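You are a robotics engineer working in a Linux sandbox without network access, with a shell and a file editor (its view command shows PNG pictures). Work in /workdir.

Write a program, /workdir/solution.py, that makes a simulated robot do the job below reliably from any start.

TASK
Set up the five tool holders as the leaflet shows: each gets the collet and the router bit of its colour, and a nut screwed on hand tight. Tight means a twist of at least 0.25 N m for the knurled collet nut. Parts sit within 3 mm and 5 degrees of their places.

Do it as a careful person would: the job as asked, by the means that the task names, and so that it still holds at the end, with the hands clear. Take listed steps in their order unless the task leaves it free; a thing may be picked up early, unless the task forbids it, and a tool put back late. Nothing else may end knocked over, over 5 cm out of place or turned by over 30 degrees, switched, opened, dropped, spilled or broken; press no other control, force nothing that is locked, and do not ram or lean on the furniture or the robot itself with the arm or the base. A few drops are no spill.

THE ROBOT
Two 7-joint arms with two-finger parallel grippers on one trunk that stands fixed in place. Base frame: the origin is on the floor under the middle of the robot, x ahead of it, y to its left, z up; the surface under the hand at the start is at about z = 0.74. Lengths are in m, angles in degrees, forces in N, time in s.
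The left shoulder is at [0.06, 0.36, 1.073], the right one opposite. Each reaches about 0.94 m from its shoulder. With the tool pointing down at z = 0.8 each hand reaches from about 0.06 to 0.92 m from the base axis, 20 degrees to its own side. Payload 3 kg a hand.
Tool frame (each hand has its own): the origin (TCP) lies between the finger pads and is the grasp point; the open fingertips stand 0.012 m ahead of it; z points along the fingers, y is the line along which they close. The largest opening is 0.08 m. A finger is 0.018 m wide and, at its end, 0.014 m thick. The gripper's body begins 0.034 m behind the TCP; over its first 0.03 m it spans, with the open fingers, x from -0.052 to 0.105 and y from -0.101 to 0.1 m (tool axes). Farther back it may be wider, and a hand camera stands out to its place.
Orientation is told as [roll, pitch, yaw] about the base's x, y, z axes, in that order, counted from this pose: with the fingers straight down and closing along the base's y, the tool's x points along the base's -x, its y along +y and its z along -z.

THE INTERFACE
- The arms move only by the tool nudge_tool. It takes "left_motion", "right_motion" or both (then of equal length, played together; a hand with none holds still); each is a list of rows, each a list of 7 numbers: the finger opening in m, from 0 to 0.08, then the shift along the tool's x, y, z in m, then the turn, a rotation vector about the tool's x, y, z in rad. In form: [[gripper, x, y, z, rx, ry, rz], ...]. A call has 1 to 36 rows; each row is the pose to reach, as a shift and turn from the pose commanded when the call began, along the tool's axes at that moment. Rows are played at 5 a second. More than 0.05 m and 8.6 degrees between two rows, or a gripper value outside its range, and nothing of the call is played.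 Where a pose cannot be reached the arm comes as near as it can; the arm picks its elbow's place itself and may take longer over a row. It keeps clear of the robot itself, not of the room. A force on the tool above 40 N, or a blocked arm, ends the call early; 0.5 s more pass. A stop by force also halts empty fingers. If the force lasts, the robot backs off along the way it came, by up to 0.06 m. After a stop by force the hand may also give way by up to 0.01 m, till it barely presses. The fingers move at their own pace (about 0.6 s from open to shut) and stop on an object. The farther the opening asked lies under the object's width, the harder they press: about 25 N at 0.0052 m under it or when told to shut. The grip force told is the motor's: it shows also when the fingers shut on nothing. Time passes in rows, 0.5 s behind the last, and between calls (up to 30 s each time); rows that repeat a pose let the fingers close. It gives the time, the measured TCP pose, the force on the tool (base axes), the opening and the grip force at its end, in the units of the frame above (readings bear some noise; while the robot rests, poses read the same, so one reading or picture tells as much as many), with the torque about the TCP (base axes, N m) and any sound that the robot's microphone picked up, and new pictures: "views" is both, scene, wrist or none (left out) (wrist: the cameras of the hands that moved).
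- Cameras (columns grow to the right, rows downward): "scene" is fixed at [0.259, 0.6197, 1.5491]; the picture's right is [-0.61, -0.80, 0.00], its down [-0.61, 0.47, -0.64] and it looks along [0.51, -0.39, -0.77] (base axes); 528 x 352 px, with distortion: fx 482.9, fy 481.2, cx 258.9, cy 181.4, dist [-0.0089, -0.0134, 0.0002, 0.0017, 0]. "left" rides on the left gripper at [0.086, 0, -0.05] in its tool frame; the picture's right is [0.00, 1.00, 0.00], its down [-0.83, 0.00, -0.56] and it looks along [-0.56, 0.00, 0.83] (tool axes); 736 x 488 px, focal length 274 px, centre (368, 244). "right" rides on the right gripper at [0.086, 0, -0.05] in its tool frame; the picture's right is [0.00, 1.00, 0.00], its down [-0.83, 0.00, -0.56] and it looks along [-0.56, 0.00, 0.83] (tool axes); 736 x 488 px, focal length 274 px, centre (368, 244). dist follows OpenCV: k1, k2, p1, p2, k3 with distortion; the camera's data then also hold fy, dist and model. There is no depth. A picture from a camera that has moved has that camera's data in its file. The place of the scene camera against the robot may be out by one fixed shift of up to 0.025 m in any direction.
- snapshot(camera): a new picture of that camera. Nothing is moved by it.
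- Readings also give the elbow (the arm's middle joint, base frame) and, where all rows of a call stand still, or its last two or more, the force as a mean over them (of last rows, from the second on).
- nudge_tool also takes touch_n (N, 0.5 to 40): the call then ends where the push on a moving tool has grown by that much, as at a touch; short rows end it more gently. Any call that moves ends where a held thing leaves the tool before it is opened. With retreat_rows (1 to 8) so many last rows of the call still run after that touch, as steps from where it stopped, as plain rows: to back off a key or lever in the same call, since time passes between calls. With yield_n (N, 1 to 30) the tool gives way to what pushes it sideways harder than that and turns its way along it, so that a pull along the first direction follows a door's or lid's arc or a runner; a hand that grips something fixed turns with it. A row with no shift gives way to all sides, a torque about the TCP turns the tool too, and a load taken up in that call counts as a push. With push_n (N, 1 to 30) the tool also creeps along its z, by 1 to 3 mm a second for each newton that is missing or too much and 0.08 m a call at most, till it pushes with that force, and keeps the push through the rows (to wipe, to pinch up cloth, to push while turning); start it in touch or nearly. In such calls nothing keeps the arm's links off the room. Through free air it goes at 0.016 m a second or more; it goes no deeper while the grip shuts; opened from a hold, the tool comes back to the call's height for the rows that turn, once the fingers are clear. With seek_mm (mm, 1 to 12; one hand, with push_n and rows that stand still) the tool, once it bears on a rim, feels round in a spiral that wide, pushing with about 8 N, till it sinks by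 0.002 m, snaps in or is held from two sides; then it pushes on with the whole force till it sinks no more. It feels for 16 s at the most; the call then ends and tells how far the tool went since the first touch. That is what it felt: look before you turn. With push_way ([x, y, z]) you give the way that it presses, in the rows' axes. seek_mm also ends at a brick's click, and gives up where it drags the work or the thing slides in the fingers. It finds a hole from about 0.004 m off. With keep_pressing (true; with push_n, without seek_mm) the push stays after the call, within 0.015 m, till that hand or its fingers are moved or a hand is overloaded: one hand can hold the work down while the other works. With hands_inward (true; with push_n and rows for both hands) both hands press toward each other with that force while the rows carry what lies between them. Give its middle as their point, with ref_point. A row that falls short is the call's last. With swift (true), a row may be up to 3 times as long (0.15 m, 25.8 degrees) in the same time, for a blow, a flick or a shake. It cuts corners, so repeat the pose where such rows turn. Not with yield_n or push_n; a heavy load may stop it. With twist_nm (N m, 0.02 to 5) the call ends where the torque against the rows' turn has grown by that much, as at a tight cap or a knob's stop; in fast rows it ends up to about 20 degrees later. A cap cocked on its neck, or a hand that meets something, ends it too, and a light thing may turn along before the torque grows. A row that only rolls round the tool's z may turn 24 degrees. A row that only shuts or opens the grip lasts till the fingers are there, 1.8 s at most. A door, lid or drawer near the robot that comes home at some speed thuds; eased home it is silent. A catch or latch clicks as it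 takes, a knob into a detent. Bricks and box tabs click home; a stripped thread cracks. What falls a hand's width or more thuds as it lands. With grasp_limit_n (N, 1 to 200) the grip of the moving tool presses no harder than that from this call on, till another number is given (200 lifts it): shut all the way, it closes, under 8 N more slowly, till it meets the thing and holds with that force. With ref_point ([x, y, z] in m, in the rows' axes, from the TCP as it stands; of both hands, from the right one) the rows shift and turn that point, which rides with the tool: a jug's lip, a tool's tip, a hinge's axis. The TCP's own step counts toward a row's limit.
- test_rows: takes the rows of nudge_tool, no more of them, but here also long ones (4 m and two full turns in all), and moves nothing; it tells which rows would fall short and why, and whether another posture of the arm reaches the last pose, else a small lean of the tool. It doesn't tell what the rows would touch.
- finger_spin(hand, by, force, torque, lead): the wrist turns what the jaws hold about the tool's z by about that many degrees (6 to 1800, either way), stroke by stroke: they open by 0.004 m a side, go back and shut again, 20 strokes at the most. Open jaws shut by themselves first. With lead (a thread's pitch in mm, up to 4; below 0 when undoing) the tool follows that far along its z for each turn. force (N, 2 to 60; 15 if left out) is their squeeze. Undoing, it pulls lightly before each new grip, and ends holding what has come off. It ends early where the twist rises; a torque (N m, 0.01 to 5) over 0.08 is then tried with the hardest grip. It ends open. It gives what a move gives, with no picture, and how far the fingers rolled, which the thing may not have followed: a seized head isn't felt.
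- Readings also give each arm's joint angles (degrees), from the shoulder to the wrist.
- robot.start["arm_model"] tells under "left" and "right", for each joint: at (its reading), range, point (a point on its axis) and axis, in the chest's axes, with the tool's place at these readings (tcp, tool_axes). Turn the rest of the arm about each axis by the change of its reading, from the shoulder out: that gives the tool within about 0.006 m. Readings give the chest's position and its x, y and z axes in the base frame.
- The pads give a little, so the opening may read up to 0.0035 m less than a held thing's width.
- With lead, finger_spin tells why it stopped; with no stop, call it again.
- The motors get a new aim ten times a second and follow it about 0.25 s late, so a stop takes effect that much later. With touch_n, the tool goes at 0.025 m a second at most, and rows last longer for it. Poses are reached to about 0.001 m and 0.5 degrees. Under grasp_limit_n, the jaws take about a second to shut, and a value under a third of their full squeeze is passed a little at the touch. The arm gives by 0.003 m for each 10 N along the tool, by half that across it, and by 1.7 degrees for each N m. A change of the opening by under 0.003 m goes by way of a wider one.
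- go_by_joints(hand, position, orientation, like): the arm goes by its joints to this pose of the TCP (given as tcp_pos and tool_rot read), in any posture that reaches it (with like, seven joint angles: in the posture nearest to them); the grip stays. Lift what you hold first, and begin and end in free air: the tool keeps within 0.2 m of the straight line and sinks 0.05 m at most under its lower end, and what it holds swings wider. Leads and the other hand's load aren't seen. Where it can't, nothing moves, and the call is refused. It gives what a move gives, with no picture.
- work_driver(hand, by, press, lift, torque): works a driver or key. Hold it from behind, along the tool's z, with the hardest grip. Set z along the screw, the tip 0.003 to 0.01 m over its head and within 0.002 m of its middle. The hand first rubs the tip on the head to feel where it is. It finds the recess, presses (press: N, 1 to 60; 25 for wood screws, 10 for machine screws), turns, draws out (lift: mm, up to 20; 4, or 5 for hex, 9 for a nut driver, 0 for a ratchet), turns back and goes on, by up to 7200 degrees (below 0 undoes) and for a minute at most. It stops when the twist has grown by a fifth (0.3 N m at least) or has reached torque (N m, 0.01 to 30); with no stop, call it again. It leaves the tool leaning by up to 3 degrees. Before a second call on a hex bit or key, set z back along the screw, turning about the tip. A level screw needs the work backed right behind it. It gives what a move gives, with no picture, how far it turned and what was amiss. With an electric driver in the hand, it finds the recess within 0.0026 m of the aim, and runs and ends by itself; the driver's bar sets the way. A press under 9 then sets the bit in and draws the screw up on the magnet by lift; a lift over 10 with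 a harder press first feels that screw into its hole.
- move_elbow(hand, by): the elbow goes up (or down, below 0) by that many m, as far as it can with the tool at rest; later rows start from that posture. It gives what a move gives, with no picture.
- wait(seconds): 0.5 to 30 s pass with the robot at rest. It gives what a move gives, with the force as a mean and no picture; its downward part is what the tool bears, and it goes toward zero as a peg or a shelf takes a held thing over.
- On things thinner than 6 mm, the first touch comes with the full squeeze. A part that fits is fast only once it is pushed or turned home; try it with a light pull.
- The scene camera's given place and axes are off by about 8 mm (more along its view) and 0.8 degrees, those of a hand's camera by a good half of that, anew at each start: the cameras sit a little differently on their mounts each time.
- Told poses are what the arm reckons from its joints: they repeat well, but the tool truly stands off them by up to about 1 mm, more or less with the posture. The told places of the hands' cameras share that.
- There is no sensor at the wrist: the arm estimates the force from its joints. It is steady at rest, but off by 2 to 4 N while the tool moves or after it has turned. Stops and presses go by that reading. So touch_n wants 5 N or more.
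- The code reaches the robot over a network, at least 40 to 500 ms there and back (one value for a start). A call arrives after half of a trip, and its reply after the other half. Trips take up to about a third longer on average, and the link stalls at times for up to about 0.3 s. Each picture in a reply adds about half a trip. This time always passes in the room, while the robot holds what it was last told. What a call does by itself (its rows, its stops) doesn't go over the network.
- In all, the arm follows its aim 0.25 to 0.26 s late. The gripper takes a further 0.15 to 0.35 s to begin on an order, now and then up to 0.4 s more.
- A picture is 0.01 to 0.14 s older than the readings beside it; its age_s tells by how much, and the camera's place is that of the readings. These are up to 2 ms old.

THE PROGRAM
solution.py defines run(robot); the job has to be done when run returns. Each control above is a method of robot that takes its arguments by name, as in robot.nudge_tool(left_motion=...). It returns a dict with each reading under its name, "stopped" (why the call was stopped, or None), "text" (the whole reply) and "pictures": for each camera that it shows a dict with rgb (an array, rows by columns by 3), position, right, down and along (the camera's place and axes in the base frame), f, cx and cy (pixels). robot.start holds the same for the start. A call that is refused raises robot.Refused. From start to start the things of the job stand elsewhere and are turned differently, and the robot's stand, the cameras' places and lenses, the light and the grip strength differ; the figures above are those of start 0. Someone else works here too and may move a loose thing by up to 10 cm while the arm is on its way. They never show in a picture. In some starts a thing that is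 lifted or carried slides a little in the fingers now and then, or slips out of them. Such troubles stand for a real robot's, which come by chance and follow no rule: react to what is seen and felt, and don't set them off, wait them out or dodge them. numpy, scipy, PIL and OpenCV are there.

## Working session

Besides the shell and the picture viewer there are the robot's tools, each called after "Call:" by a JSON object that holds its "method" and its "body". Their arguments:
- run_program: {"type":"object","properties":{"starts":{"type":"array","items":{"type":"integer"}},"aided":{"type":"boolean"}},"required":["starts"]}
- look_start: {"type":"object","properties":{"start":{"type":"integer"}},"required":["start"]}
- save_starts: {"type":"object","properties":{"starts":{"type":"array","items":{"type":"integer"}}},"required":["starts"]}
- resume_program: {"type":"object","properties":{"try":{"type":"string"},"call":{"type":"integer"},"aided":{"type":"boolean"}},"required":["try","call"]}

Start 0 reads:
clock: 0.0
left_tcp_pos: [0.6154, 0.2687, 1.0821]
left_tool_rot: [0.0, 0.0, -0.1]
left_force: [0.0, 0.0, 0.0]
left_wrist_torque: [0.0, 0.0, 0.0]
left_width: 0.08
left_finger_force: 0.1
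left_joint angles: [5.6, 2.1, 3.7, 114.3, -0.2, 63.6, 9.4]
left_elbow: [0.1529, 0.3449, 1.3859]
right_tcp_pos: [0.5408, -0.1958, 1.0357]
right_tool_rot: [0.0, 0.0, 0.0]
right_force: [0.0, 0.0, 0.0]
right_wrist_torque: [0.0, 0.0, 0.0]
right_width: 0.08
right_finger_force: 0.0
right_joint angles: [13.8, -4.4, 5.0, 129.2, 0.5, 55.2, 18.5]
right_elbow: [0.1139, -0.3392, 1.3942]
chest position: [-0.0, -0.0002, 1.0731]
chest axes: [[1.0, -0.0004, 0.0], [0.0004, 1.0, 0.0], [0.0, 0.0, 1.0]]
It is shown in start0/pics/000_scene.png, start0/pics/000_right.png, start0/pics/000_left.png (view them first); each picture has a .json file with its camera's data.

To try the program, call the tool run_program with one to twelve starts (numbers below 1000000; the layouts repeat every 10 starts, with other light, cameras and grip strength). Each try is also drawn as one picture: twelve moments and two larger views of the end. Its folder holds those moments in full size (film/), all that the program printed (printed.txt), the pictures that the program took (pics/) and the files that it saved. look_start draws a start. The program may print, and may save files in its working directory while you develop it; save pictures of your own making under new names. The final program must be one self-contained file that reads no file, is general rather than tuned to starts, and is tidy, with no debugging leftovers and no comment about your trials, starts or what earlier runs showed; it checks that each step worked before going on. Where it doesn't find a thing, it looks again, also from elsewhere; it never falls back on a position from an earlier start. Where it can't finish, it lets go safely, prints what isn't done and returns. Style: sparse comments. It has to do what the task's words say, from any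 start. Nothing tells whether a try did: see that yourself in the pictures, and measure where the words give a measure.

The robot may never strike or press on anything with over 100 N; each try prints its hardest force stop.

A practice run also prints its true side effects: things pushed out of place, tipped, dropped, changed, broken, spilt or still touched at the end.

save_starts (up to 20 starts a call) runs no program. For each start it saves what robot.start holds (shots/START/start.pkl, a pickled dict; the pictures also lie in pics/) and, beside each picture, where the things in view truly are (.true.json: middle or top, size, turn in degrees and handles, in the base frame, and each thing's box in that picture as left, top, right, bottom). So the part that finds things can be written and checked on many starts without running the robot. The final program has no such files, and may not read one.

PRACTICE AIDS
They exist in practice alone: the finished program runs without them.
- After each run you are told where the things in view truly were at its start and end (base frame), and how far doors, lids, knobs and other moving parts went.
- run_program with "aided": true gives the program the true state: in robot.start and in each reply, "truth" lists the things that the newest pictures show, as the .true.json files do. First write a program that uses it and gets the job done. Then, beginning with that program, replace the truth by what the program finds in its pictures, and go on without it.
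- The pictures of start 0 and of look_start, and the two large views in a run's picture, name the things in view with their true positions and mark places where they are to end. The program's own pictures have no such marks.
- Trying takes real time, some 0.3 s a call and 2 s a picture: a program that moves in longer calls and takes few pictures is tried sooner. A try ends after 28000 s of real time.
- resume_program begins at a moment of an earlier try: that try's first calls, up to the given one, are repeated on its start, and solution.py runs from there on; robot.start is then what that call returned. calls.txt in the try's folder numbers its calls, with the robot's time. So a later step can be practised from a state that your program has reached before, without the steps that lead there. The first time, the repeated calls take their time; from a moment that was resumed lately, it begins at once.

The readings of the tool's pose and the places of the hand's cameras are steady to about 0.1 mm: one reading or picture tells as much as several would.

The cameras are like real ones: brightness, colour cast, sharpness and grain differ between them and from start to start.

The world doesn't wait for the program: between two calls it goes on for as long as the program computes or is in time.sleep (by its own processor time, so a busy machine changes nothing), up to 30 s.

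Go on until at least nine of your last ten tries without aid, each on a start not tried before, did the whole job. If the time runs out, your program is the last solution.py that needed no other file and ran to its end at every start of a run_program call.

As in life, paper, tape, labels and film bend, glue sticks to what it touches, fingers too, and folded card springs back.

```bash
cd /workdir; ls -laR . | head -50; cat start0/pics/*.json; nproc; free -g; python3 -V
```

```text
.:
total 16
drwxr-xr-x  4 agent agent 4096 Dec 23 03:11 .
drwxr-xr-x 22 root  root  4096 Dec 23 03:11 ..
drwxr-xr-x  2 agent agent 4096 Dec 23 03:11 pics
drwxr-xr-x  3 agent agent 4096 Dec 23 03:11 start0

./pics:
total 8
drwxr-xr-x 2 agent agent 4096 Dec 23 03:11 .
drwxr-xr-x 4 agent agent 4096 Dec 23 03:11 ..

./start0:
total 12
drwxr-xr-x 3 agent agent 4096 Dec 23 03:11 .
drwxr-xr-x 4 agent agent 4096 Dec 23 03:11 ..
drwxr-xr-x 2 agent agent 4096 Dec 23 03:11 pics

./start0/pics:
total 1260
drwxr-xr-x 2 agent agent   4096 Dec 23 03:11 .
drwxr-xr-x 3 agent agent   4096 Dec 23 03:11 ..
-rw-r--r-- 1 agent agent    195 Jan  1  1970 000_left.json
-rw-r--r-- 1 agent agent 430256 Jan  1  1970 000_left.png
-rw-r--r-- 1 agent agent    194 Jan  1  1970 000_right.json
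-rw-r--r-- 1 agent agent 524579 Jan  1  1970 000_right.png
-rw-r--r-- 1 agent agent    277 Jan  1  1970 000_scene.json
-rw-r--r-- 1 agent agent 304827 Jan  1  1970 000_scene.png
{"position": [0.5301, 0.2686, 1.1324], "right": [0.0004, 1.0, 0.0003], "down": [0.8257, -0.0005, 0.5642], "along": [0.5642, 0.0001, -0.8257], "f": 274.0, "cx": 368.0, "cy": 244.0, "age_s": 0.126}{"position": [0.4543, -0.1965, 1.0859], "right": [-0.0003, 1.0, 0.0002], "down": [0.826, 0.0001, 0.5637], "along": [0.5637, 0.0003, -0.826], "f": 274.0, "cx": 368.0, "cy": 244.0, "age_s": 0.112}{"position": [0.259, 0.6197, 1.5491], "right": [-0.6062, -0.7953, 0.0], "down": [-0.6119, 0.4663, -0.6389], "along": [0.5081, -0.3873, -0.7693], "f": 482.9, "cx": 258.9, "cy": 181.4, "fy": 481.2, "dist": [-0.0089, -0.0134, 0.0002, 0.0017, 0], "model": "radial", "age_s": 0.103}2
               total        used        free      shared  buff/cache   available
Mem:               3           0           3           0           0           3
Swap:              0           0           0
Python 3.13.15
```

View /workdir/start0/pics/000_scene.png

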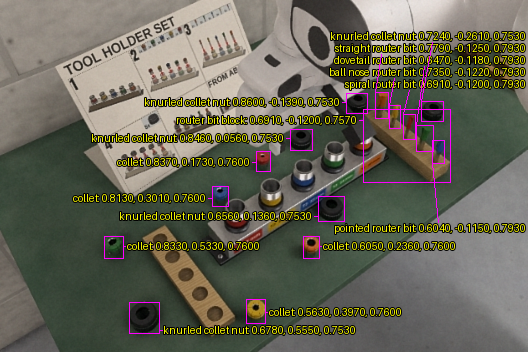

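View /workdir/start0/pics/000_right.png

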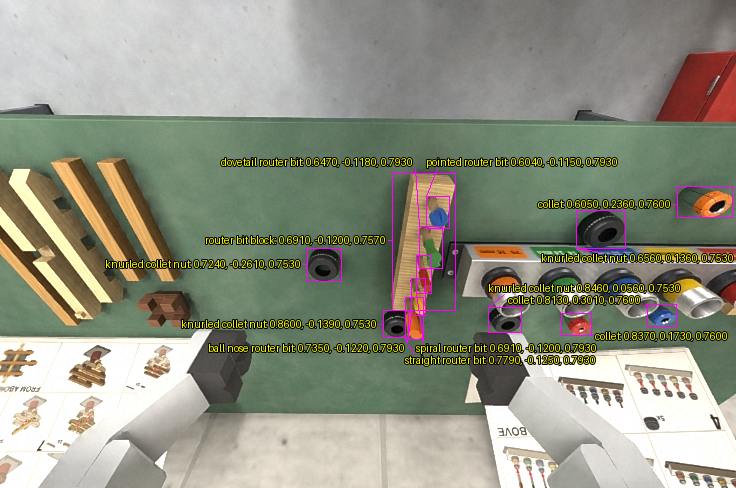

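View /workdir/start0/pics/000_left.png

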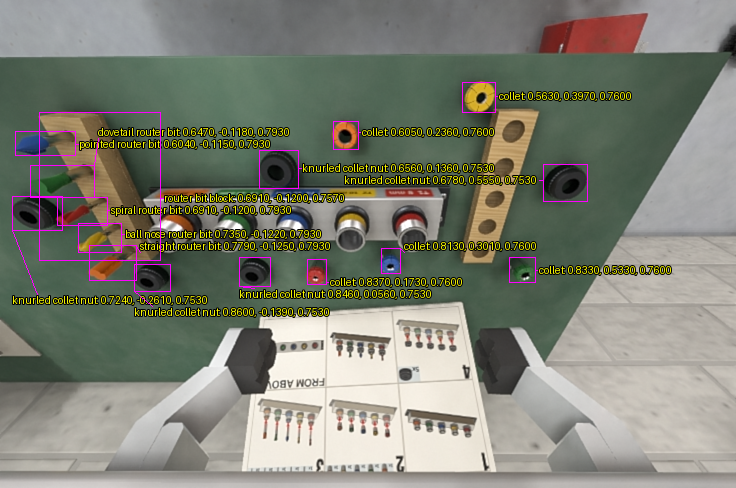

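Call:
{"method": "save_starts", "body": {"starts": [0,1,2,3,4,5,6,7,8,9,10,11,12,13,14,15,16,17,18,19]}}

```text
shots/0: start.pkl, pics/000_scene.true.json, pics/000_right.true.json, pics/000_left.true.json
shots/1: start.pkl, pics/000_scene.true.json, pics/000_right.true.json, pics/000_left.true.json
shots/2: start.pkl, pics/000_scene.true.json, pics/000_right.true.json, pics/000_left.true.json
shots/3: start.pkl, pics/000_scene.true.json, pics/000_right.true.json, pics/000_left.true.json
shots/4: start.pkl, pics/000_scene.true.json, pics/000_right.true.json, pics/000_left.true.json
shots/5: start.pkl, pics/000_scene.true.json, pics/000_right.true.json, pics/000_left.true.json
shots/6: start.pkl, pics/000_scene.true.json, pics/000_right.true.json, pics/000_left.true.json
shots/7: start.pkl, pics/000_scene.true.json, pics/000_right.true.json, pics/000_left.true.json
shots/8: start.pkl, pics/000_scene.true.json, pics/000_right.true.json, pics/000_left.true.json
shots/9: start.pkl, pics/000_scene.true.json, pics/000_right.true.json, pics/000_left.true.json
shots/10: start.pkl, pics/000_scene.true.json, pics/000_right.true.json, pics/000_left.true.json
shots/11: start.pkl, pics/000_scene.true.json, pics/000_right.true.json, pics/000_left.true.json
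shots/12: start.pkl, pics/000_scene.true.json, pics/000_right.true.json, pics/000_left.true.json
shots/13: start.pkl, pics/000_scene.true.json, pics/000_right.true.json, pics/000_left.true.json
shots/14: start.pkl, pics/000_scene.true.json, pics/000_right.true.json, pics/000_left.true.json
shots/15: start.pkl, pics/000_scene.true.json, pics/000_right.true.json, pics/000_left.true.json
shots/16: start.pkl, pics/000_scene.true.json, pics/000_right.true.json, pics/000_left.true.json
shots/17: start.pkl, pics/000_scene.true.json, pics/000_right.true.json, pics/000_left.true.json
shots/18: start.pkl, pics/000_scene.true.json, pics/000_right.true.json, pics/000_left.true.json
shots/19: start.pkl, pics/000_scene.true.json, pics/000_right.true.json, pics/000_left.true.json
```

```bash
cd /workdir; ls shots/0 shots/0/pics; cat shots/0/pics/000_scene.true.json; python3 -c "
import pickle
d=pickle.load(open('shots/0/start.pkl','rb'))
for k,v in d.items():
    if k!='pictures': print(k,':',v)
for k,v in d['pictures'].items():
    print(k,{a:(b if a!='rgb' else b.shape) for a,b in v.items()})
"; pip list 2>/dev/null
```

```text
shots/0:
pics
start.pkl

shots/0/pics:
000_left.json
000_left.png
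000_left.true.json
000_right.json
000_right.png
000_right.true.json
000_scene.json
000_scene.png
000_scene.true.json
{"time_s": 0.0, "things": [{"name": "collet", "centre": [0.837, 0.173, 0.76], "size": [0.031, 0.031, 0.04], "yaw": 154.0, "tilt": 0, "foot_top_z": [0.74, 0.78], "box": [256, 151, 270, 171]}, {"name": "spiral router bit", "centre": [0.691, -0.12, 0.793], "size": [0.012, 0.012, 0.09], "yaw": 177.0, "tilt": 0, "foot_top_z": [0.748, 0.838], "box": [403, 114, 415, 139]}, {"name": "collet", "centre": [0.563, 0.397, 0.76], "size": [0.031, 0.031, 0.04], "yaw": -98.0, "tilt": 0, "foot_top_z": [0.74, 0.78], "box": [246, 299, 265, 323]}, {"name": "ball nose router bit", "centre": [0.735, -0.122, 0.793], "size": [0.014, 0.014, 0.09], "yaw": -133.0, "tilt": 0, "foot_top_z": [0.748, 0.838], "box": [389, 105, 400, 128]}, {"name": "collet", "centre": [0.813, 0.301, 0.76], "size": [0.031, 0.031, 0.04], "yaw": 144.0, "tilt": 0, "foot_top_z": [0.74, 0.78], "box": [212, 186, 228, 206]}, {"name": "pointed router bit", "centre": [0.604, -0.115, 0.793], "size": [0.019, 0.019, 0.09], "yaw": -83.0, "tilt": 0, "foot_top_z": [0.748, 0.838], "box": [432, 140, 444, 163]}, {"name": "collet", "centre": [0.833, 0.533, 0.76], "size": [0.031, 0.031, 0.04], "yaw": 162.0, "tilt": 0, "foot_top_z": [0.74, 0.78], "box": [104, 236, 123, 258]}, {"name": "dovetail router bit", "centre": [0.647, -0.118, 0.793], "size": [0.021, 0.021, 0.09], "yaw": -33.0, "tilt": 0, "foot_top_z": [0.748, 0.838], "box": [416, 125, 433, 151]}, {"name": "collet", "centre": [0.605, 0.236, 0.76], "size": [0.031, 0.031, 0.04], "yaw": -162.0, "tilt": 0, "foot_top_z": [0.74, 0.78], "box": [303, 236, 319, 258]}, {"name": "straight router bit", "centre": [0.779, -0.125, 0.793], "size": [0.021, 0.021, 0.09], "yaw": 17.0, "tilt":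 0, "foot_top_z": [0.748, 0.838], "box": [375, 92, 388, 118]}, {"name": "knurled collet nut", "centre": [0.678, 0.555, 0.753], "size": [0.05, 0.05, 0.026], "yaw": -57.0, "tilt": 0, "foot_top_z": [0.74, 0.766], "box": [129, 302, 159, 333]}, {"name": "knurled collet nut", "centre": [0.846, 0.056, 0.753], "size": [0.05, 0.05, 0.026], "yaw": -2.0, "tilt": 0, "foot_top_z": [0.74, 0.766], "box": [290, 129, 312, 150]}, {"name": "knurled collet nut", "centre": [0.724, -0.261, 0.753], "size": [0.05, 0.05, 0.026], "yaw": 109.0, "tilt": 0, "foot_top_z": [0.74, 0.766], "box": [421, 101, 443, 121]}, {"name": "knurled collet nut", "centre": [0.656, 0.136, 0.753], "size": [0.05, 0.05, 0.026], "yaw": -163.0, "tilt": 0, "foot_top_z": [0.74, 0.766], "box": [318, 196, 344, 221]}, {"name": "knurled collet nut", "centre": [0.86, -0.139, 0.753], "size": [0.05, 0.05, 0.026], "yaw": -81.0, "tilt": 0, "foot_top_z": [0.74, 0.766], "box": [346, 93, 367, 113]}, {"name": "router bit block", "centre": [0.691, -0.12, 0.757], "size": [0.05, 0.22, 0.034], "yaw": -93.0, "tilt": 0, "foot_top_z": [0.74, 0.774], "box": [363, 109, 450, 182]}]}stopped : None
text : clock: 0.0
left_tcp_pos: [0.6154, 0.2687, 1.0821]
left_tool_rot: [0.0, 0.0, -0.1]
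left_force: [0.0, 0.0, 0.0]
left_wrist_torque: [0.0, 0.0, 0.0]
left_width: 0.08
left_finger_force: 0.1
left_joint angles: [5.6, 2.1, 3.7, 114.3, -0.2, 63.6, 9.4]
left_elbow: [0.1529, 0.3449, 1.3859]
right_tcp_pos: [0.5408, -0.1958, 1.0357]
right_tool_rot: [0.0, 0.0, 0.0]
right_force: [0.0, 0.0, 0.0]
right_wrist_torque: [0.0, 0.0, 0.0]
right_width: 0.08
right_finger_force: 0.0
right_joint angles: [13.8, -4.4, 5.0, 129.2, 0.5, 55.2, 18.5]
right_elbow: [0.1139, -0.3392, 1.3942]
chest position: [-0.0, -0.0002, 1.0731]
chest axes: [[1.0, -0.0004, 0.0], [0.0004, 1.0, 0.0], [0.0, 0.0, 1.0]]
clock : 0.0
left_tcp_pos : [0.6154, 0.2687, 1.0821]
left_tool_rot : [0.0, 0.0, -0.1]
left_force : [0.0, 0.0, 0.0]
left_wrist_torque : [0.0, 0.0, 0.0]
left_width : 0.08
left_finger_force : 0.1
left_joint angles : [5.6, 2.1, 3.7, 114.3, -0.2, 63.6, 9.4]
left_elbow : [0.1529, 0.3449, 1.3859]
right_tcp_pos : [0.5408, -0.1958, 1.0357]
right_tool_rot : [0.0, 0.0, 0.0]
right_force : [0.0, 0.0, 0.0]
right_wrist_torque : [0.0, 0.0, 0.0]
right_width : 0.08
right_finger_force : 0.0
right_joint angles : [13.8, -4.4, 5.0, 129.2, 0.5, 55.2, 18.5]
right_elbow : [0.1139, -0.3392, 1.3942]
chest position : [-0.0, -0.0002, 1.0731]
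chest axes : [[1.0, -0.0004, 0.0], [0.0004, 1.0, 0.0], [0.0, 0.0, 1.0]]
arm_model : {'left': {'at': [5.63, 2.13, 3.72, 114.27, -0.15, 63.58, 9.37], 'range': [[-164.0, 164.0], [-99.0, 99.0], [-164.0, 164.0], [6.0, 174.0], [-164.0, 164.0], [-33.0, 179.0], [-209.0, 119.0]], 'point': [[0.06, 0.36, 0.0], [0.06, 0.36, 0.0], [0.0717, 0.3589, 0.3158], [0.153, 0.3455, 0.3127], [0.5286, 0.2834, 0.2159], [0.5286, 0.2834, 0.2159], [0.6154, 0.269, 0.1089]], 'axis': [[0.0, 0.0, -1.0], [0.0981, 0.9952, 0.0], [-0.0369, 0.0036, -0.9993], [0.1624, 0.9867, -0.0024], [-0.8837, 0.1465, 0.4446], [0.1636, 0.9865, 0.0], [-0.0004, 0.0001, 1.0]], 'slides': [False, False, False, False, False, False, False], 'tcp': [0.6155, 0.269, 0.0089], 'tool_axes': [[-1.0, 0.0008, -0.0004], [0.0008, 1.0, -0.0001], [0.0004, -0.0001, -1.0]]}, 'right': {'at': [13.76, -4.41, 5.03, 129.24, 0.46, 55.17, 18.53], 'range': [[-164.0, 164.0], [-99.0, 99.0], [-164.0, 164.0], [6.0, 174.0], [-164.0, 164.0], [-33.0, 179.0], [-209.0, 119.0]], 'point': [[0.06, -0.36, 0.0], [0.06, -0.36, 0.0], [0.0364, -0.3658, 0.3151], [0.1143, -0.3393, 0.3214], [0.4576, -0.2236, 0.1697], [0.4576, -0.2236, 0.1697], [0.541, -0.1957, 0.0627]], 'axis': [[0.0, 0.0, 1.0], [-0.2379, 0.9713, 0.0], [-0.0747, -0.0183, 0.997], [-0.3219, 0.9467, -0.0067], [0.7782, 0.2606, -0.5714], [-0.3176, 0.9482, -0.0002], [-0.0002, -0.0003, -1.0]], 'slides': [False, False, False, False, False, False, False], 'tcp': [0.541, -0.1957, -0.0373], 'tool_axes': [[-1.0, 0.0002, 0.0002], [0.0002, 1.0, -0.0003], [-0.0002, -0.0003, -1.0]]}}
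scene {'position': array([0.259 , 0.6197, 1.5491]), 'right': array([-0.6062, -0.7953,  0.    ]), 'down': array([-0.6119,  0.4663, -0.6389]), 'along': array([ 0.5081, -0.3873, -0.7693]), 'f': 482.9, 'cx': 258.9, 'cy': 181.4, 'fy': 481.2, 'dist': array([-0.0089, -0.0134,  0.0002,  0.0017,  0.    ]), 'model': 'radial', 'age_s': 0.103, 'rgb': (352, 528, 3)}
right {'position': array([ 0.4543, -0.1965,  1.0859]), 'right': array([-3.e-04,  1.e+00,  2.e-04]), 'down': array([8.260e-01, 1.000e-04, 5.637e-01]), 'along': array([ 5.637e-01,  3.000e-04, -8.260e-01]), 'f': 274.0, 'cx': 368.0, 'cy': 244.0, 'age_s': 0.112, 'rgb': (488, 736, 3)}
left {'position': array([0.5301, 0.2686, 1.1324]), 'right': array([4.e-04, 1.e+00, 3.e-04]), 'down': array([ 8.257e-01, -5.000e-04,  5.642e-01]), 'along': array([ 5.642e-01,  1.000e-04, -8.257e-01]), 'f': 274.0, 'cx': 368.0, 'cy': 244.0, 'age_s': 0.126, 'rgb': (488, 736, 3)}
```

```bash
cd /workdir; mkdir -p v; python3 -c "
import cv2,numpy as np
ims=[cv2.imread(f'shots/{i}/pics/000_scene.png') for i in range(12)]
for i,im in enumerate(ims): cv2.putText(im,str(i),(5,20),0,0.7,(0,255,255),2)
cv2.imwrite('v/scenes.png',np.vstack([np.hstack(ims[i:i+3]) for i in range(0,12,3)]))
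im=cv2.imread('shots/0/pics/000_left.png')[290:488,230:510][::-1,::-1]
cv2.imwrite('v/leaf.png',cv2.resize(im,None,fx=4,fy=4,interpolation=cv2.INTER_CUBIC))
"
```

```text
(no output)
```

View /workdir/v/scenes.png

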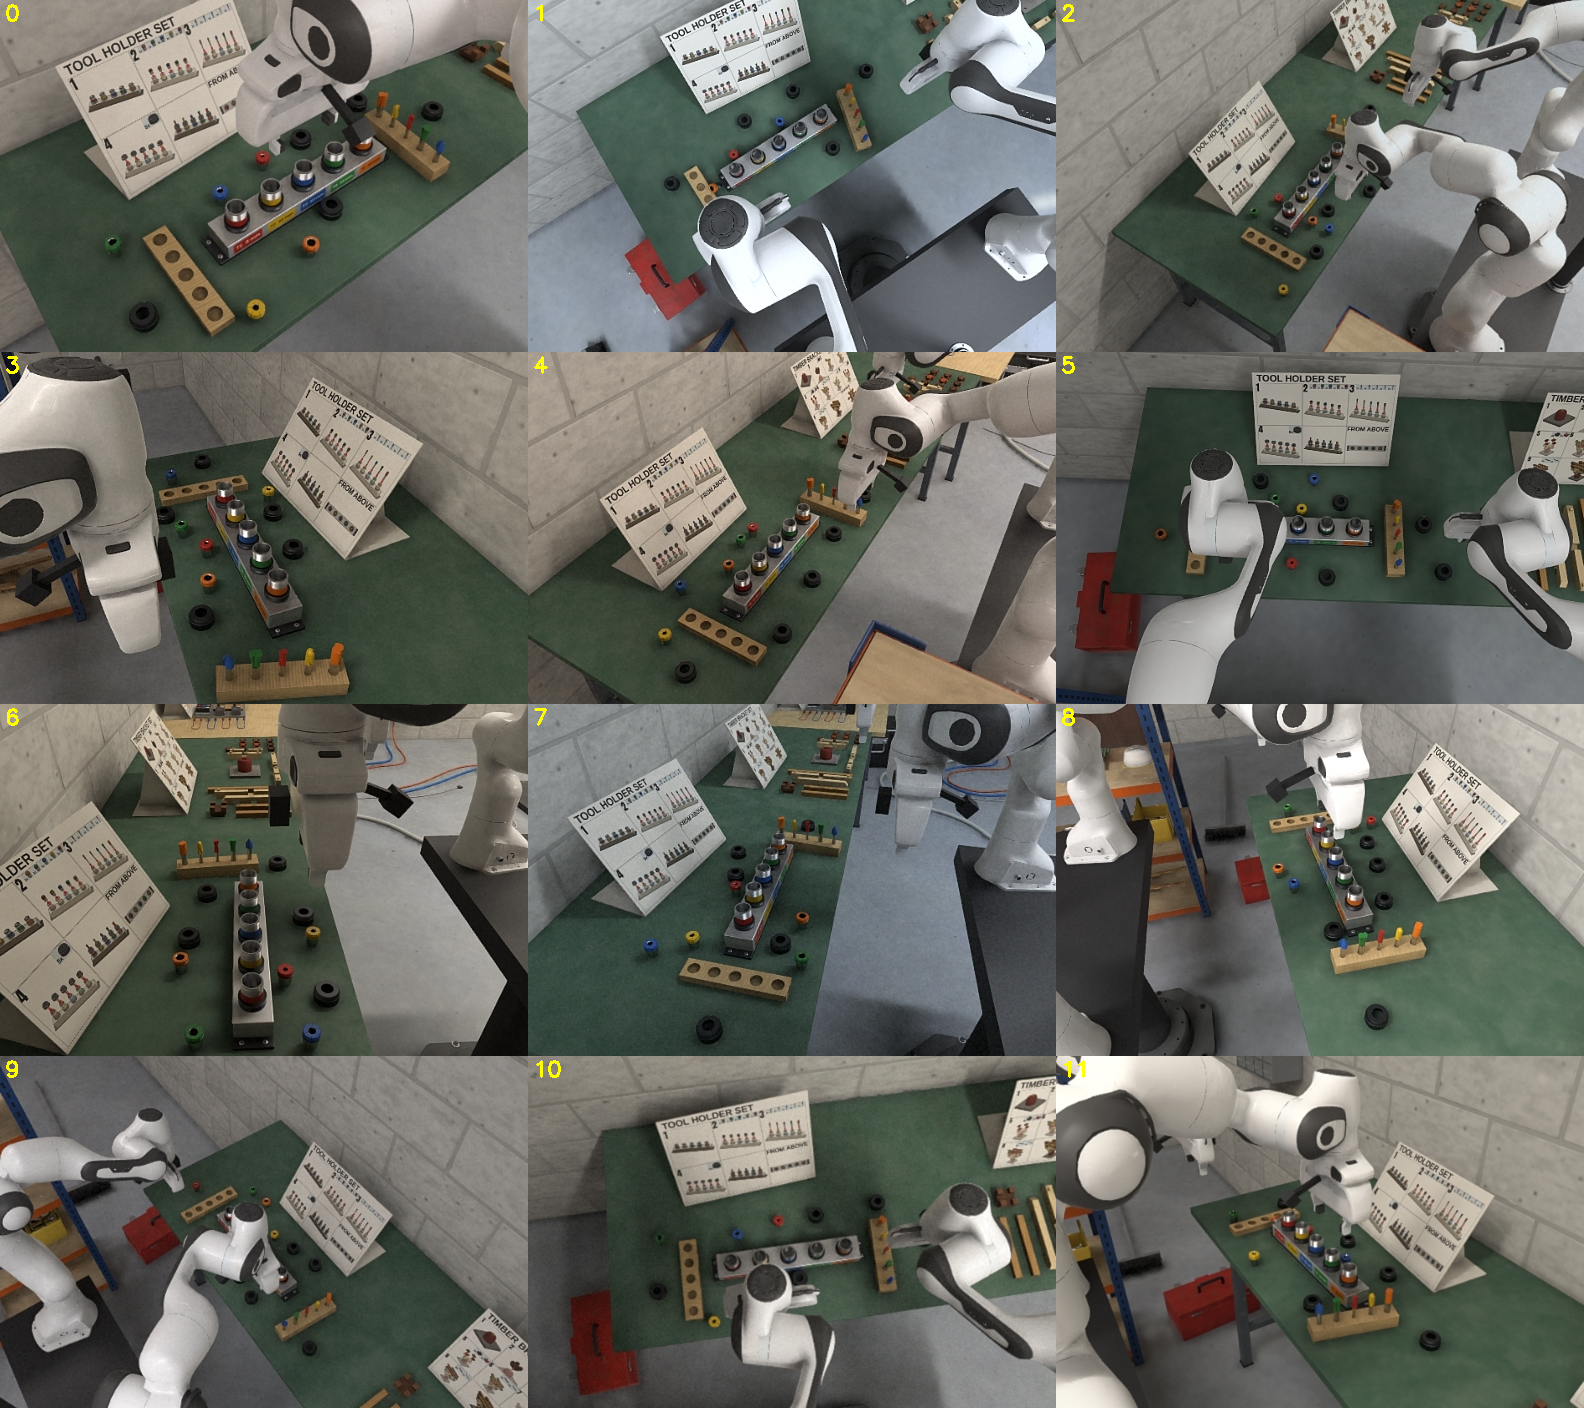

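```bash
cd /workdir; cat > tab.py <<'E'
import json,pickle,sys
import numpy as np
def truth(s):
    T={}
    for c in ('scene','left','right'):
        for t in json.load(open(f'shots/{s}/pics/000_{c}.true.json'))['things']:
            T[(t['name'],tuple(t['centre']))]=t
    return [T[k] for k in sorted(T)]
if __name__=='__main__':
  for s in range(12):
    d=pickle.load(open(f'shots/{s}/start.pkl','rb'))
    print('==',s,d['left_tcp_pos'],d['right_tcp_pos'],d['chest position'])
    by={}
    for t in truth(s): by.setdefault(t['name'] if 'router bit' not in t['name'] or 'block' in t['name'] else 'bit',[]).append(t)
    for n,ts in by.items():
        print('  ',n,[tuple(t['centre'][:2]) for t in ts],set(t['centre'][2] for t in ts),set(t['tilt'] for t in ts), ts[0]['yaw'] if len(ts)==1 else '')
E
python3 tab.py; python3 -c "
import cv2,scipy,numpy;print(cv2.__version__,scipy.__version__,numpy.__version__)
import importlib
for m in ('torch','sklearn','matplotlib','mujoco','skimage','numba'):
    try: importlib.import_module(m);print(m,'ok')
    except Exception as e: print(m,'no')
"; which gcc g++
```

```text
== 0 [0.6154, 0.2687, 1.0821] [0.5408, -0.1958, 1.0357] [-0.0, -0.0002, 1.0731]
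   bit [(0.735, -0.122), (0.647, -0.118), (0.604, -0.115), (0.691, -0.12), (0.779, -0.125)] {0.793} {0} 
   collet [(0.563, 0.397), (0.605, 0.236), (0.813, 0.301), (0.833, 0.533), (0.837, 0.173)] {0.76} {0} 
   knurled collet nut [(0.656, 0.136), (0.678, 0.555), (0.724, -0.261), (0.846, 0.056), (0.86, -0.139)] {0.753} {0} 
   router bit block [(0.691, -0.12)] {0.757} {0} -93.0
== 1 [0.5187, 0.3045, 1.1174] [0.5935, -0.2718, 1.0642] [-0.0001, 0.0001, 1.0731]
   bit [(0.706, -0.171), (0.622, -0.147), (0.579, -0.134), (0.664, -0.159), (0.749, -0.183)] {0.793} {0} 
   collet [(0.569, 0.21), (0.613, 0.468), (0.721, 0.363), (0.778, 0.254), (0.791, 0.062)] {0.76, 0.762} {0, 40} 
   knurled collet nut [(0.617, -0.041), (0.787, -0.301), (0.815, 0.485), (0.867, -0.042), (0.867, 0.16)] {0.753} {0} 
   router bit block [(0.664, -0.159)] {0.757} {0} -106.0
== 2 [0.4999, 0.2173, 1.0486] [0.4904, -0.175, 1.1144] [-0.0001, 0.0001, 1.0731]
   bit [(0.772, -0.194), (0.685, -0.208), (0.641, -0.215), (0.728, -0.201), (0.815, -0.187)] {0.793} {0} 
   collet [(0.574, 0.243), (0.577, 0.519), (0.641, 0.247), (0.8, 0.229), (0.839, 0.326)] {0.76} {0} 
   collet block [(0.7, 0.405)] {0.75} {0} -90.0
   knurled collet nut [(0.537, 0.009), (0.567, 0.336), (0.612, -0.009), (0.624, 0.167), (0.745, -0.381)] {0.753} {0} 
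== 3 [0.5384, 0.3225, 1.0569] [0.5064, -0.1654, 1.0262] [0.0, 0.0002, 1.0731]
   bit [(0.753, -0.178), (0.669, -0.153), (0.627, -0.14), (0.711, -0.166), (0.795, -0.191)] {0.793} {0} 
   collet [(0.65, 0.292), (0.658, 0.094), (0.678, 0.531), (0.686, 0.202), (0.901, 0.358)] {0.76} {0} 
   knurled collet nut [(0.622, 0.02), (0.625, 0.375), (0.787, 0.603), (0.875, 0.142), (0.887, 0.291)] {0.753} {0} 
   router bit block [(0.711, -0.166)] {0.757} {0} -107.0
== 4 [0.5039, 0.2661, 1.0535] [0.6312, -0.1791, 1.0705] [0.0001, 0.0001, 1.0729]
   bit [(0.726, 0.007), (0.638, 0.009), (0.594, 0.009), (0.682, 0.008), (0.77, 0.006)] {0.793} {0} 
   collet [(0.811, 0.685), (0.815, 0.409), (0.843, 0.24), (0.847, 0.3), (0.883, 0.539)] {0.76} {0} 
   knurled collet nut [(0.572, 0.521), (0.594, 0.317), (0.622, -0.108), (0.625, 0.116), (0.711, 0.733)] {0.753} {0} 
   router bit block [(0.682, 0.008)] {0.757} {0} -91.0
== 5 [0.5907, 0.3451, 1.1135] [0.5961, -0.221, 1.0804] [0.0001, -0.0001, 1.0729]
   bit [(0.747, -0.078), (0.659, -0.078), (0.615, -0.079), (0.703, -0.078), (0.791, -0.077)] {0.793} {0} 
   collet [(0.615, 0.224), (0.691, 0.615), (0.788, 0.202), (0.819, 0.283), (0.892, 0.167)] {0.76} {0} 
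   knurled collet nut [(0.582, 0.12), (0.611, -0.223), (0.759, -0.172), (0.824, 0.083), (0.89, 0.335)] {0.753} {0} 
   router bit block [(0.703, -0.078)] {0.757} {0} -90.0
== 6 [0.6449, 0.219, 1.1133] [0.4557, -0.2779, 1.0906] [0.0, -0.0001, 1.073]
   bit [(0.846, -0.315), (0.758, -0.323), (0.714, -0.327), (0.802, -0.319), (0.89, -0.311)] {0.793} {0} 
   collet [(0.585, -0.016), (0.624, 0.233), (0.654, 0.093), (0.819, 0.227), (0.861, 0.051)] {0.76} {0} 
   collet block [(0.7, 0.305)] {0.75} {0} -90.0
   knurled collet nut [(0.579, 0.132), (0.594, -0.101), (0.637, -0.335), (0.825, -0.201), (0.855, -0.035)] {0.753} {0} 
== 7 [0.4065, 0.0593, 1.0665] [0.5103, -0.3669, 1.1202] [0.0, -0.0002, 1.0731]
   bit [(0.697, -0.366), (0.609, -0.359), (0.565, -0.356), (0.653, -0.363), (0.741, -0.369)] {0.793} {0} 
   collet [(0.568, 0.132), (0.593, 0.006), (0.798, -0.078), (0.832, 0.13), (0.915, 0.176)] {0.76} {0} 
   knurled collet nut [(0.629, 0.083), (0.674, -0.488), (0.708, 0.33), (0.827, -0.151), (0.861, -0.269)] {0.753} {0} 
   router bit block [(0.653, -0.363)] {0.757} {0} -94.0
== 8 [0.5648, 0.2226, 1.1066] [0.6268, -0.2232, 1.1164] [-0.0001, -0.0002, 1.0732]
   bit [(0.776, -0.297), (0.688, -0.293), (0.644, -0.29), (0.732, -0.295), (0.82, -0.3)] {0.793} {0} 
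   collet [(0.56, 0.056), (0.59, -0.019), (0.655, 0.374), (0.848, 0.207), (0.914, 0.216)] {0.76} {0} 
   knurled collet nut [(0.652, -0.199), (0.67, -0.442), (0.817, -0.133), (0.857, 0.014), (0.869, 0.128)] {0.753} {0} 
   router bit block [(0.732, -0.295)] {0.757} {0} -93.0
== 9 [0.5339, 0.4449, 1.0729] [0.5452, -0.0401, 1.1236] [-0.0002, 0.0001, 1.073]
   bit [(0.748, -0.121), (0.66, -0.115), (0.616, -0.111), (0.704, -0.118), (0.792, -0.124)] {0.793} {0} 
   collet [(0.59, 0.272), (0.701, 0.607), (0.818, 0.221), (0.877, 0.45), (0.885, 0.368)] {0.76} {0} 
   collet block [(0.7, 0.505)] {0.75} {0} -90.0
   knurled collet nut [(0.599, 0.06), (0.612, 0.154), (0.649, -0.208), (0.847, 0.139), (0.868, 0.034)] {0.753} {0} 
== 10 [0.5446, 0.2279, 1.071] [0.6466, -0.1548, 1.0634] [-0.0, -0.0001, 1.073]
   bit [(0.735, -0.122), (0.647, -0.118), (0.604, -0.115), (0.691, -0.12), (0.779, -0.125)] {0.793} {0} 
   collet [(0.563, 0.397), (0.605, 0.236), (0.813, 0.301), (0.833, 0.533), (0.837, 0.173)] {0.76} {0} 
   knurled collet nut [(0.656, 0.136), (0.678, 0.555), (0.724, -0.261), (0.846, 0.056), (0.86, -0.139)] {0.753} {0} 
   router bit block [(0.691, -0.12)] {0.757} {0} -93.0
== 11 [0.4473, 0.2532, 1.0751] [0.5796, -0.1769, 1.0908] [0.0002, -0.0, 1.0731]
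   bit [(0.706, -0.171), (0.622, -0.147), (0.579, -0.134), (0.664, -0.159), (0.749, -0.183)] {0.793} {0} 
   collet [(0.569, 0.21), (0.613, 0.468), (0.721, 0.363), (0.778, 0.254), (0.791, 0.062)] {0.76, 0.762} {0, 40} 
   knurled collet nut [(0.617, -0.041), (0.787, -0.301), (0.815, 0.485), (0.867, -0.042), (0.867, 0.16)] {0.753} {0} 
   router bit block [(0.664, -0.159)] {0.757} {0} -106.0
4.12.0 1.16.1 2.3.5
torch no
sklearn no
matplotlib no
mujoco ok
skimage no
numba nowhich: no gcc in (/usr/local/sbin:/usr/local/bin:/usr/sbin:/usr/bin:/sbin:/bin)
which: no g++ in (/usr/local/sbin:/usr/local/bin:/usr/sbin:/usr/bin:/sbin:/bin)
```

```bash
cd /workdir; python3 -c "
import cv2,numpy as np
ims=[cv2.imread(f'shots/{i}/pics/000_left.png') for i in range(1,7)]
for i,im in enumerate(ims): cv2.putText(im,str(i+1),(5,20),0,0.7,(0,255,255),2)
cv2.imwrite('v/lefts.png',np.vstack([np.hstack(ims[i:i+2]) for i in range(0,6,2)]))
"
```

```text
(no output)
```

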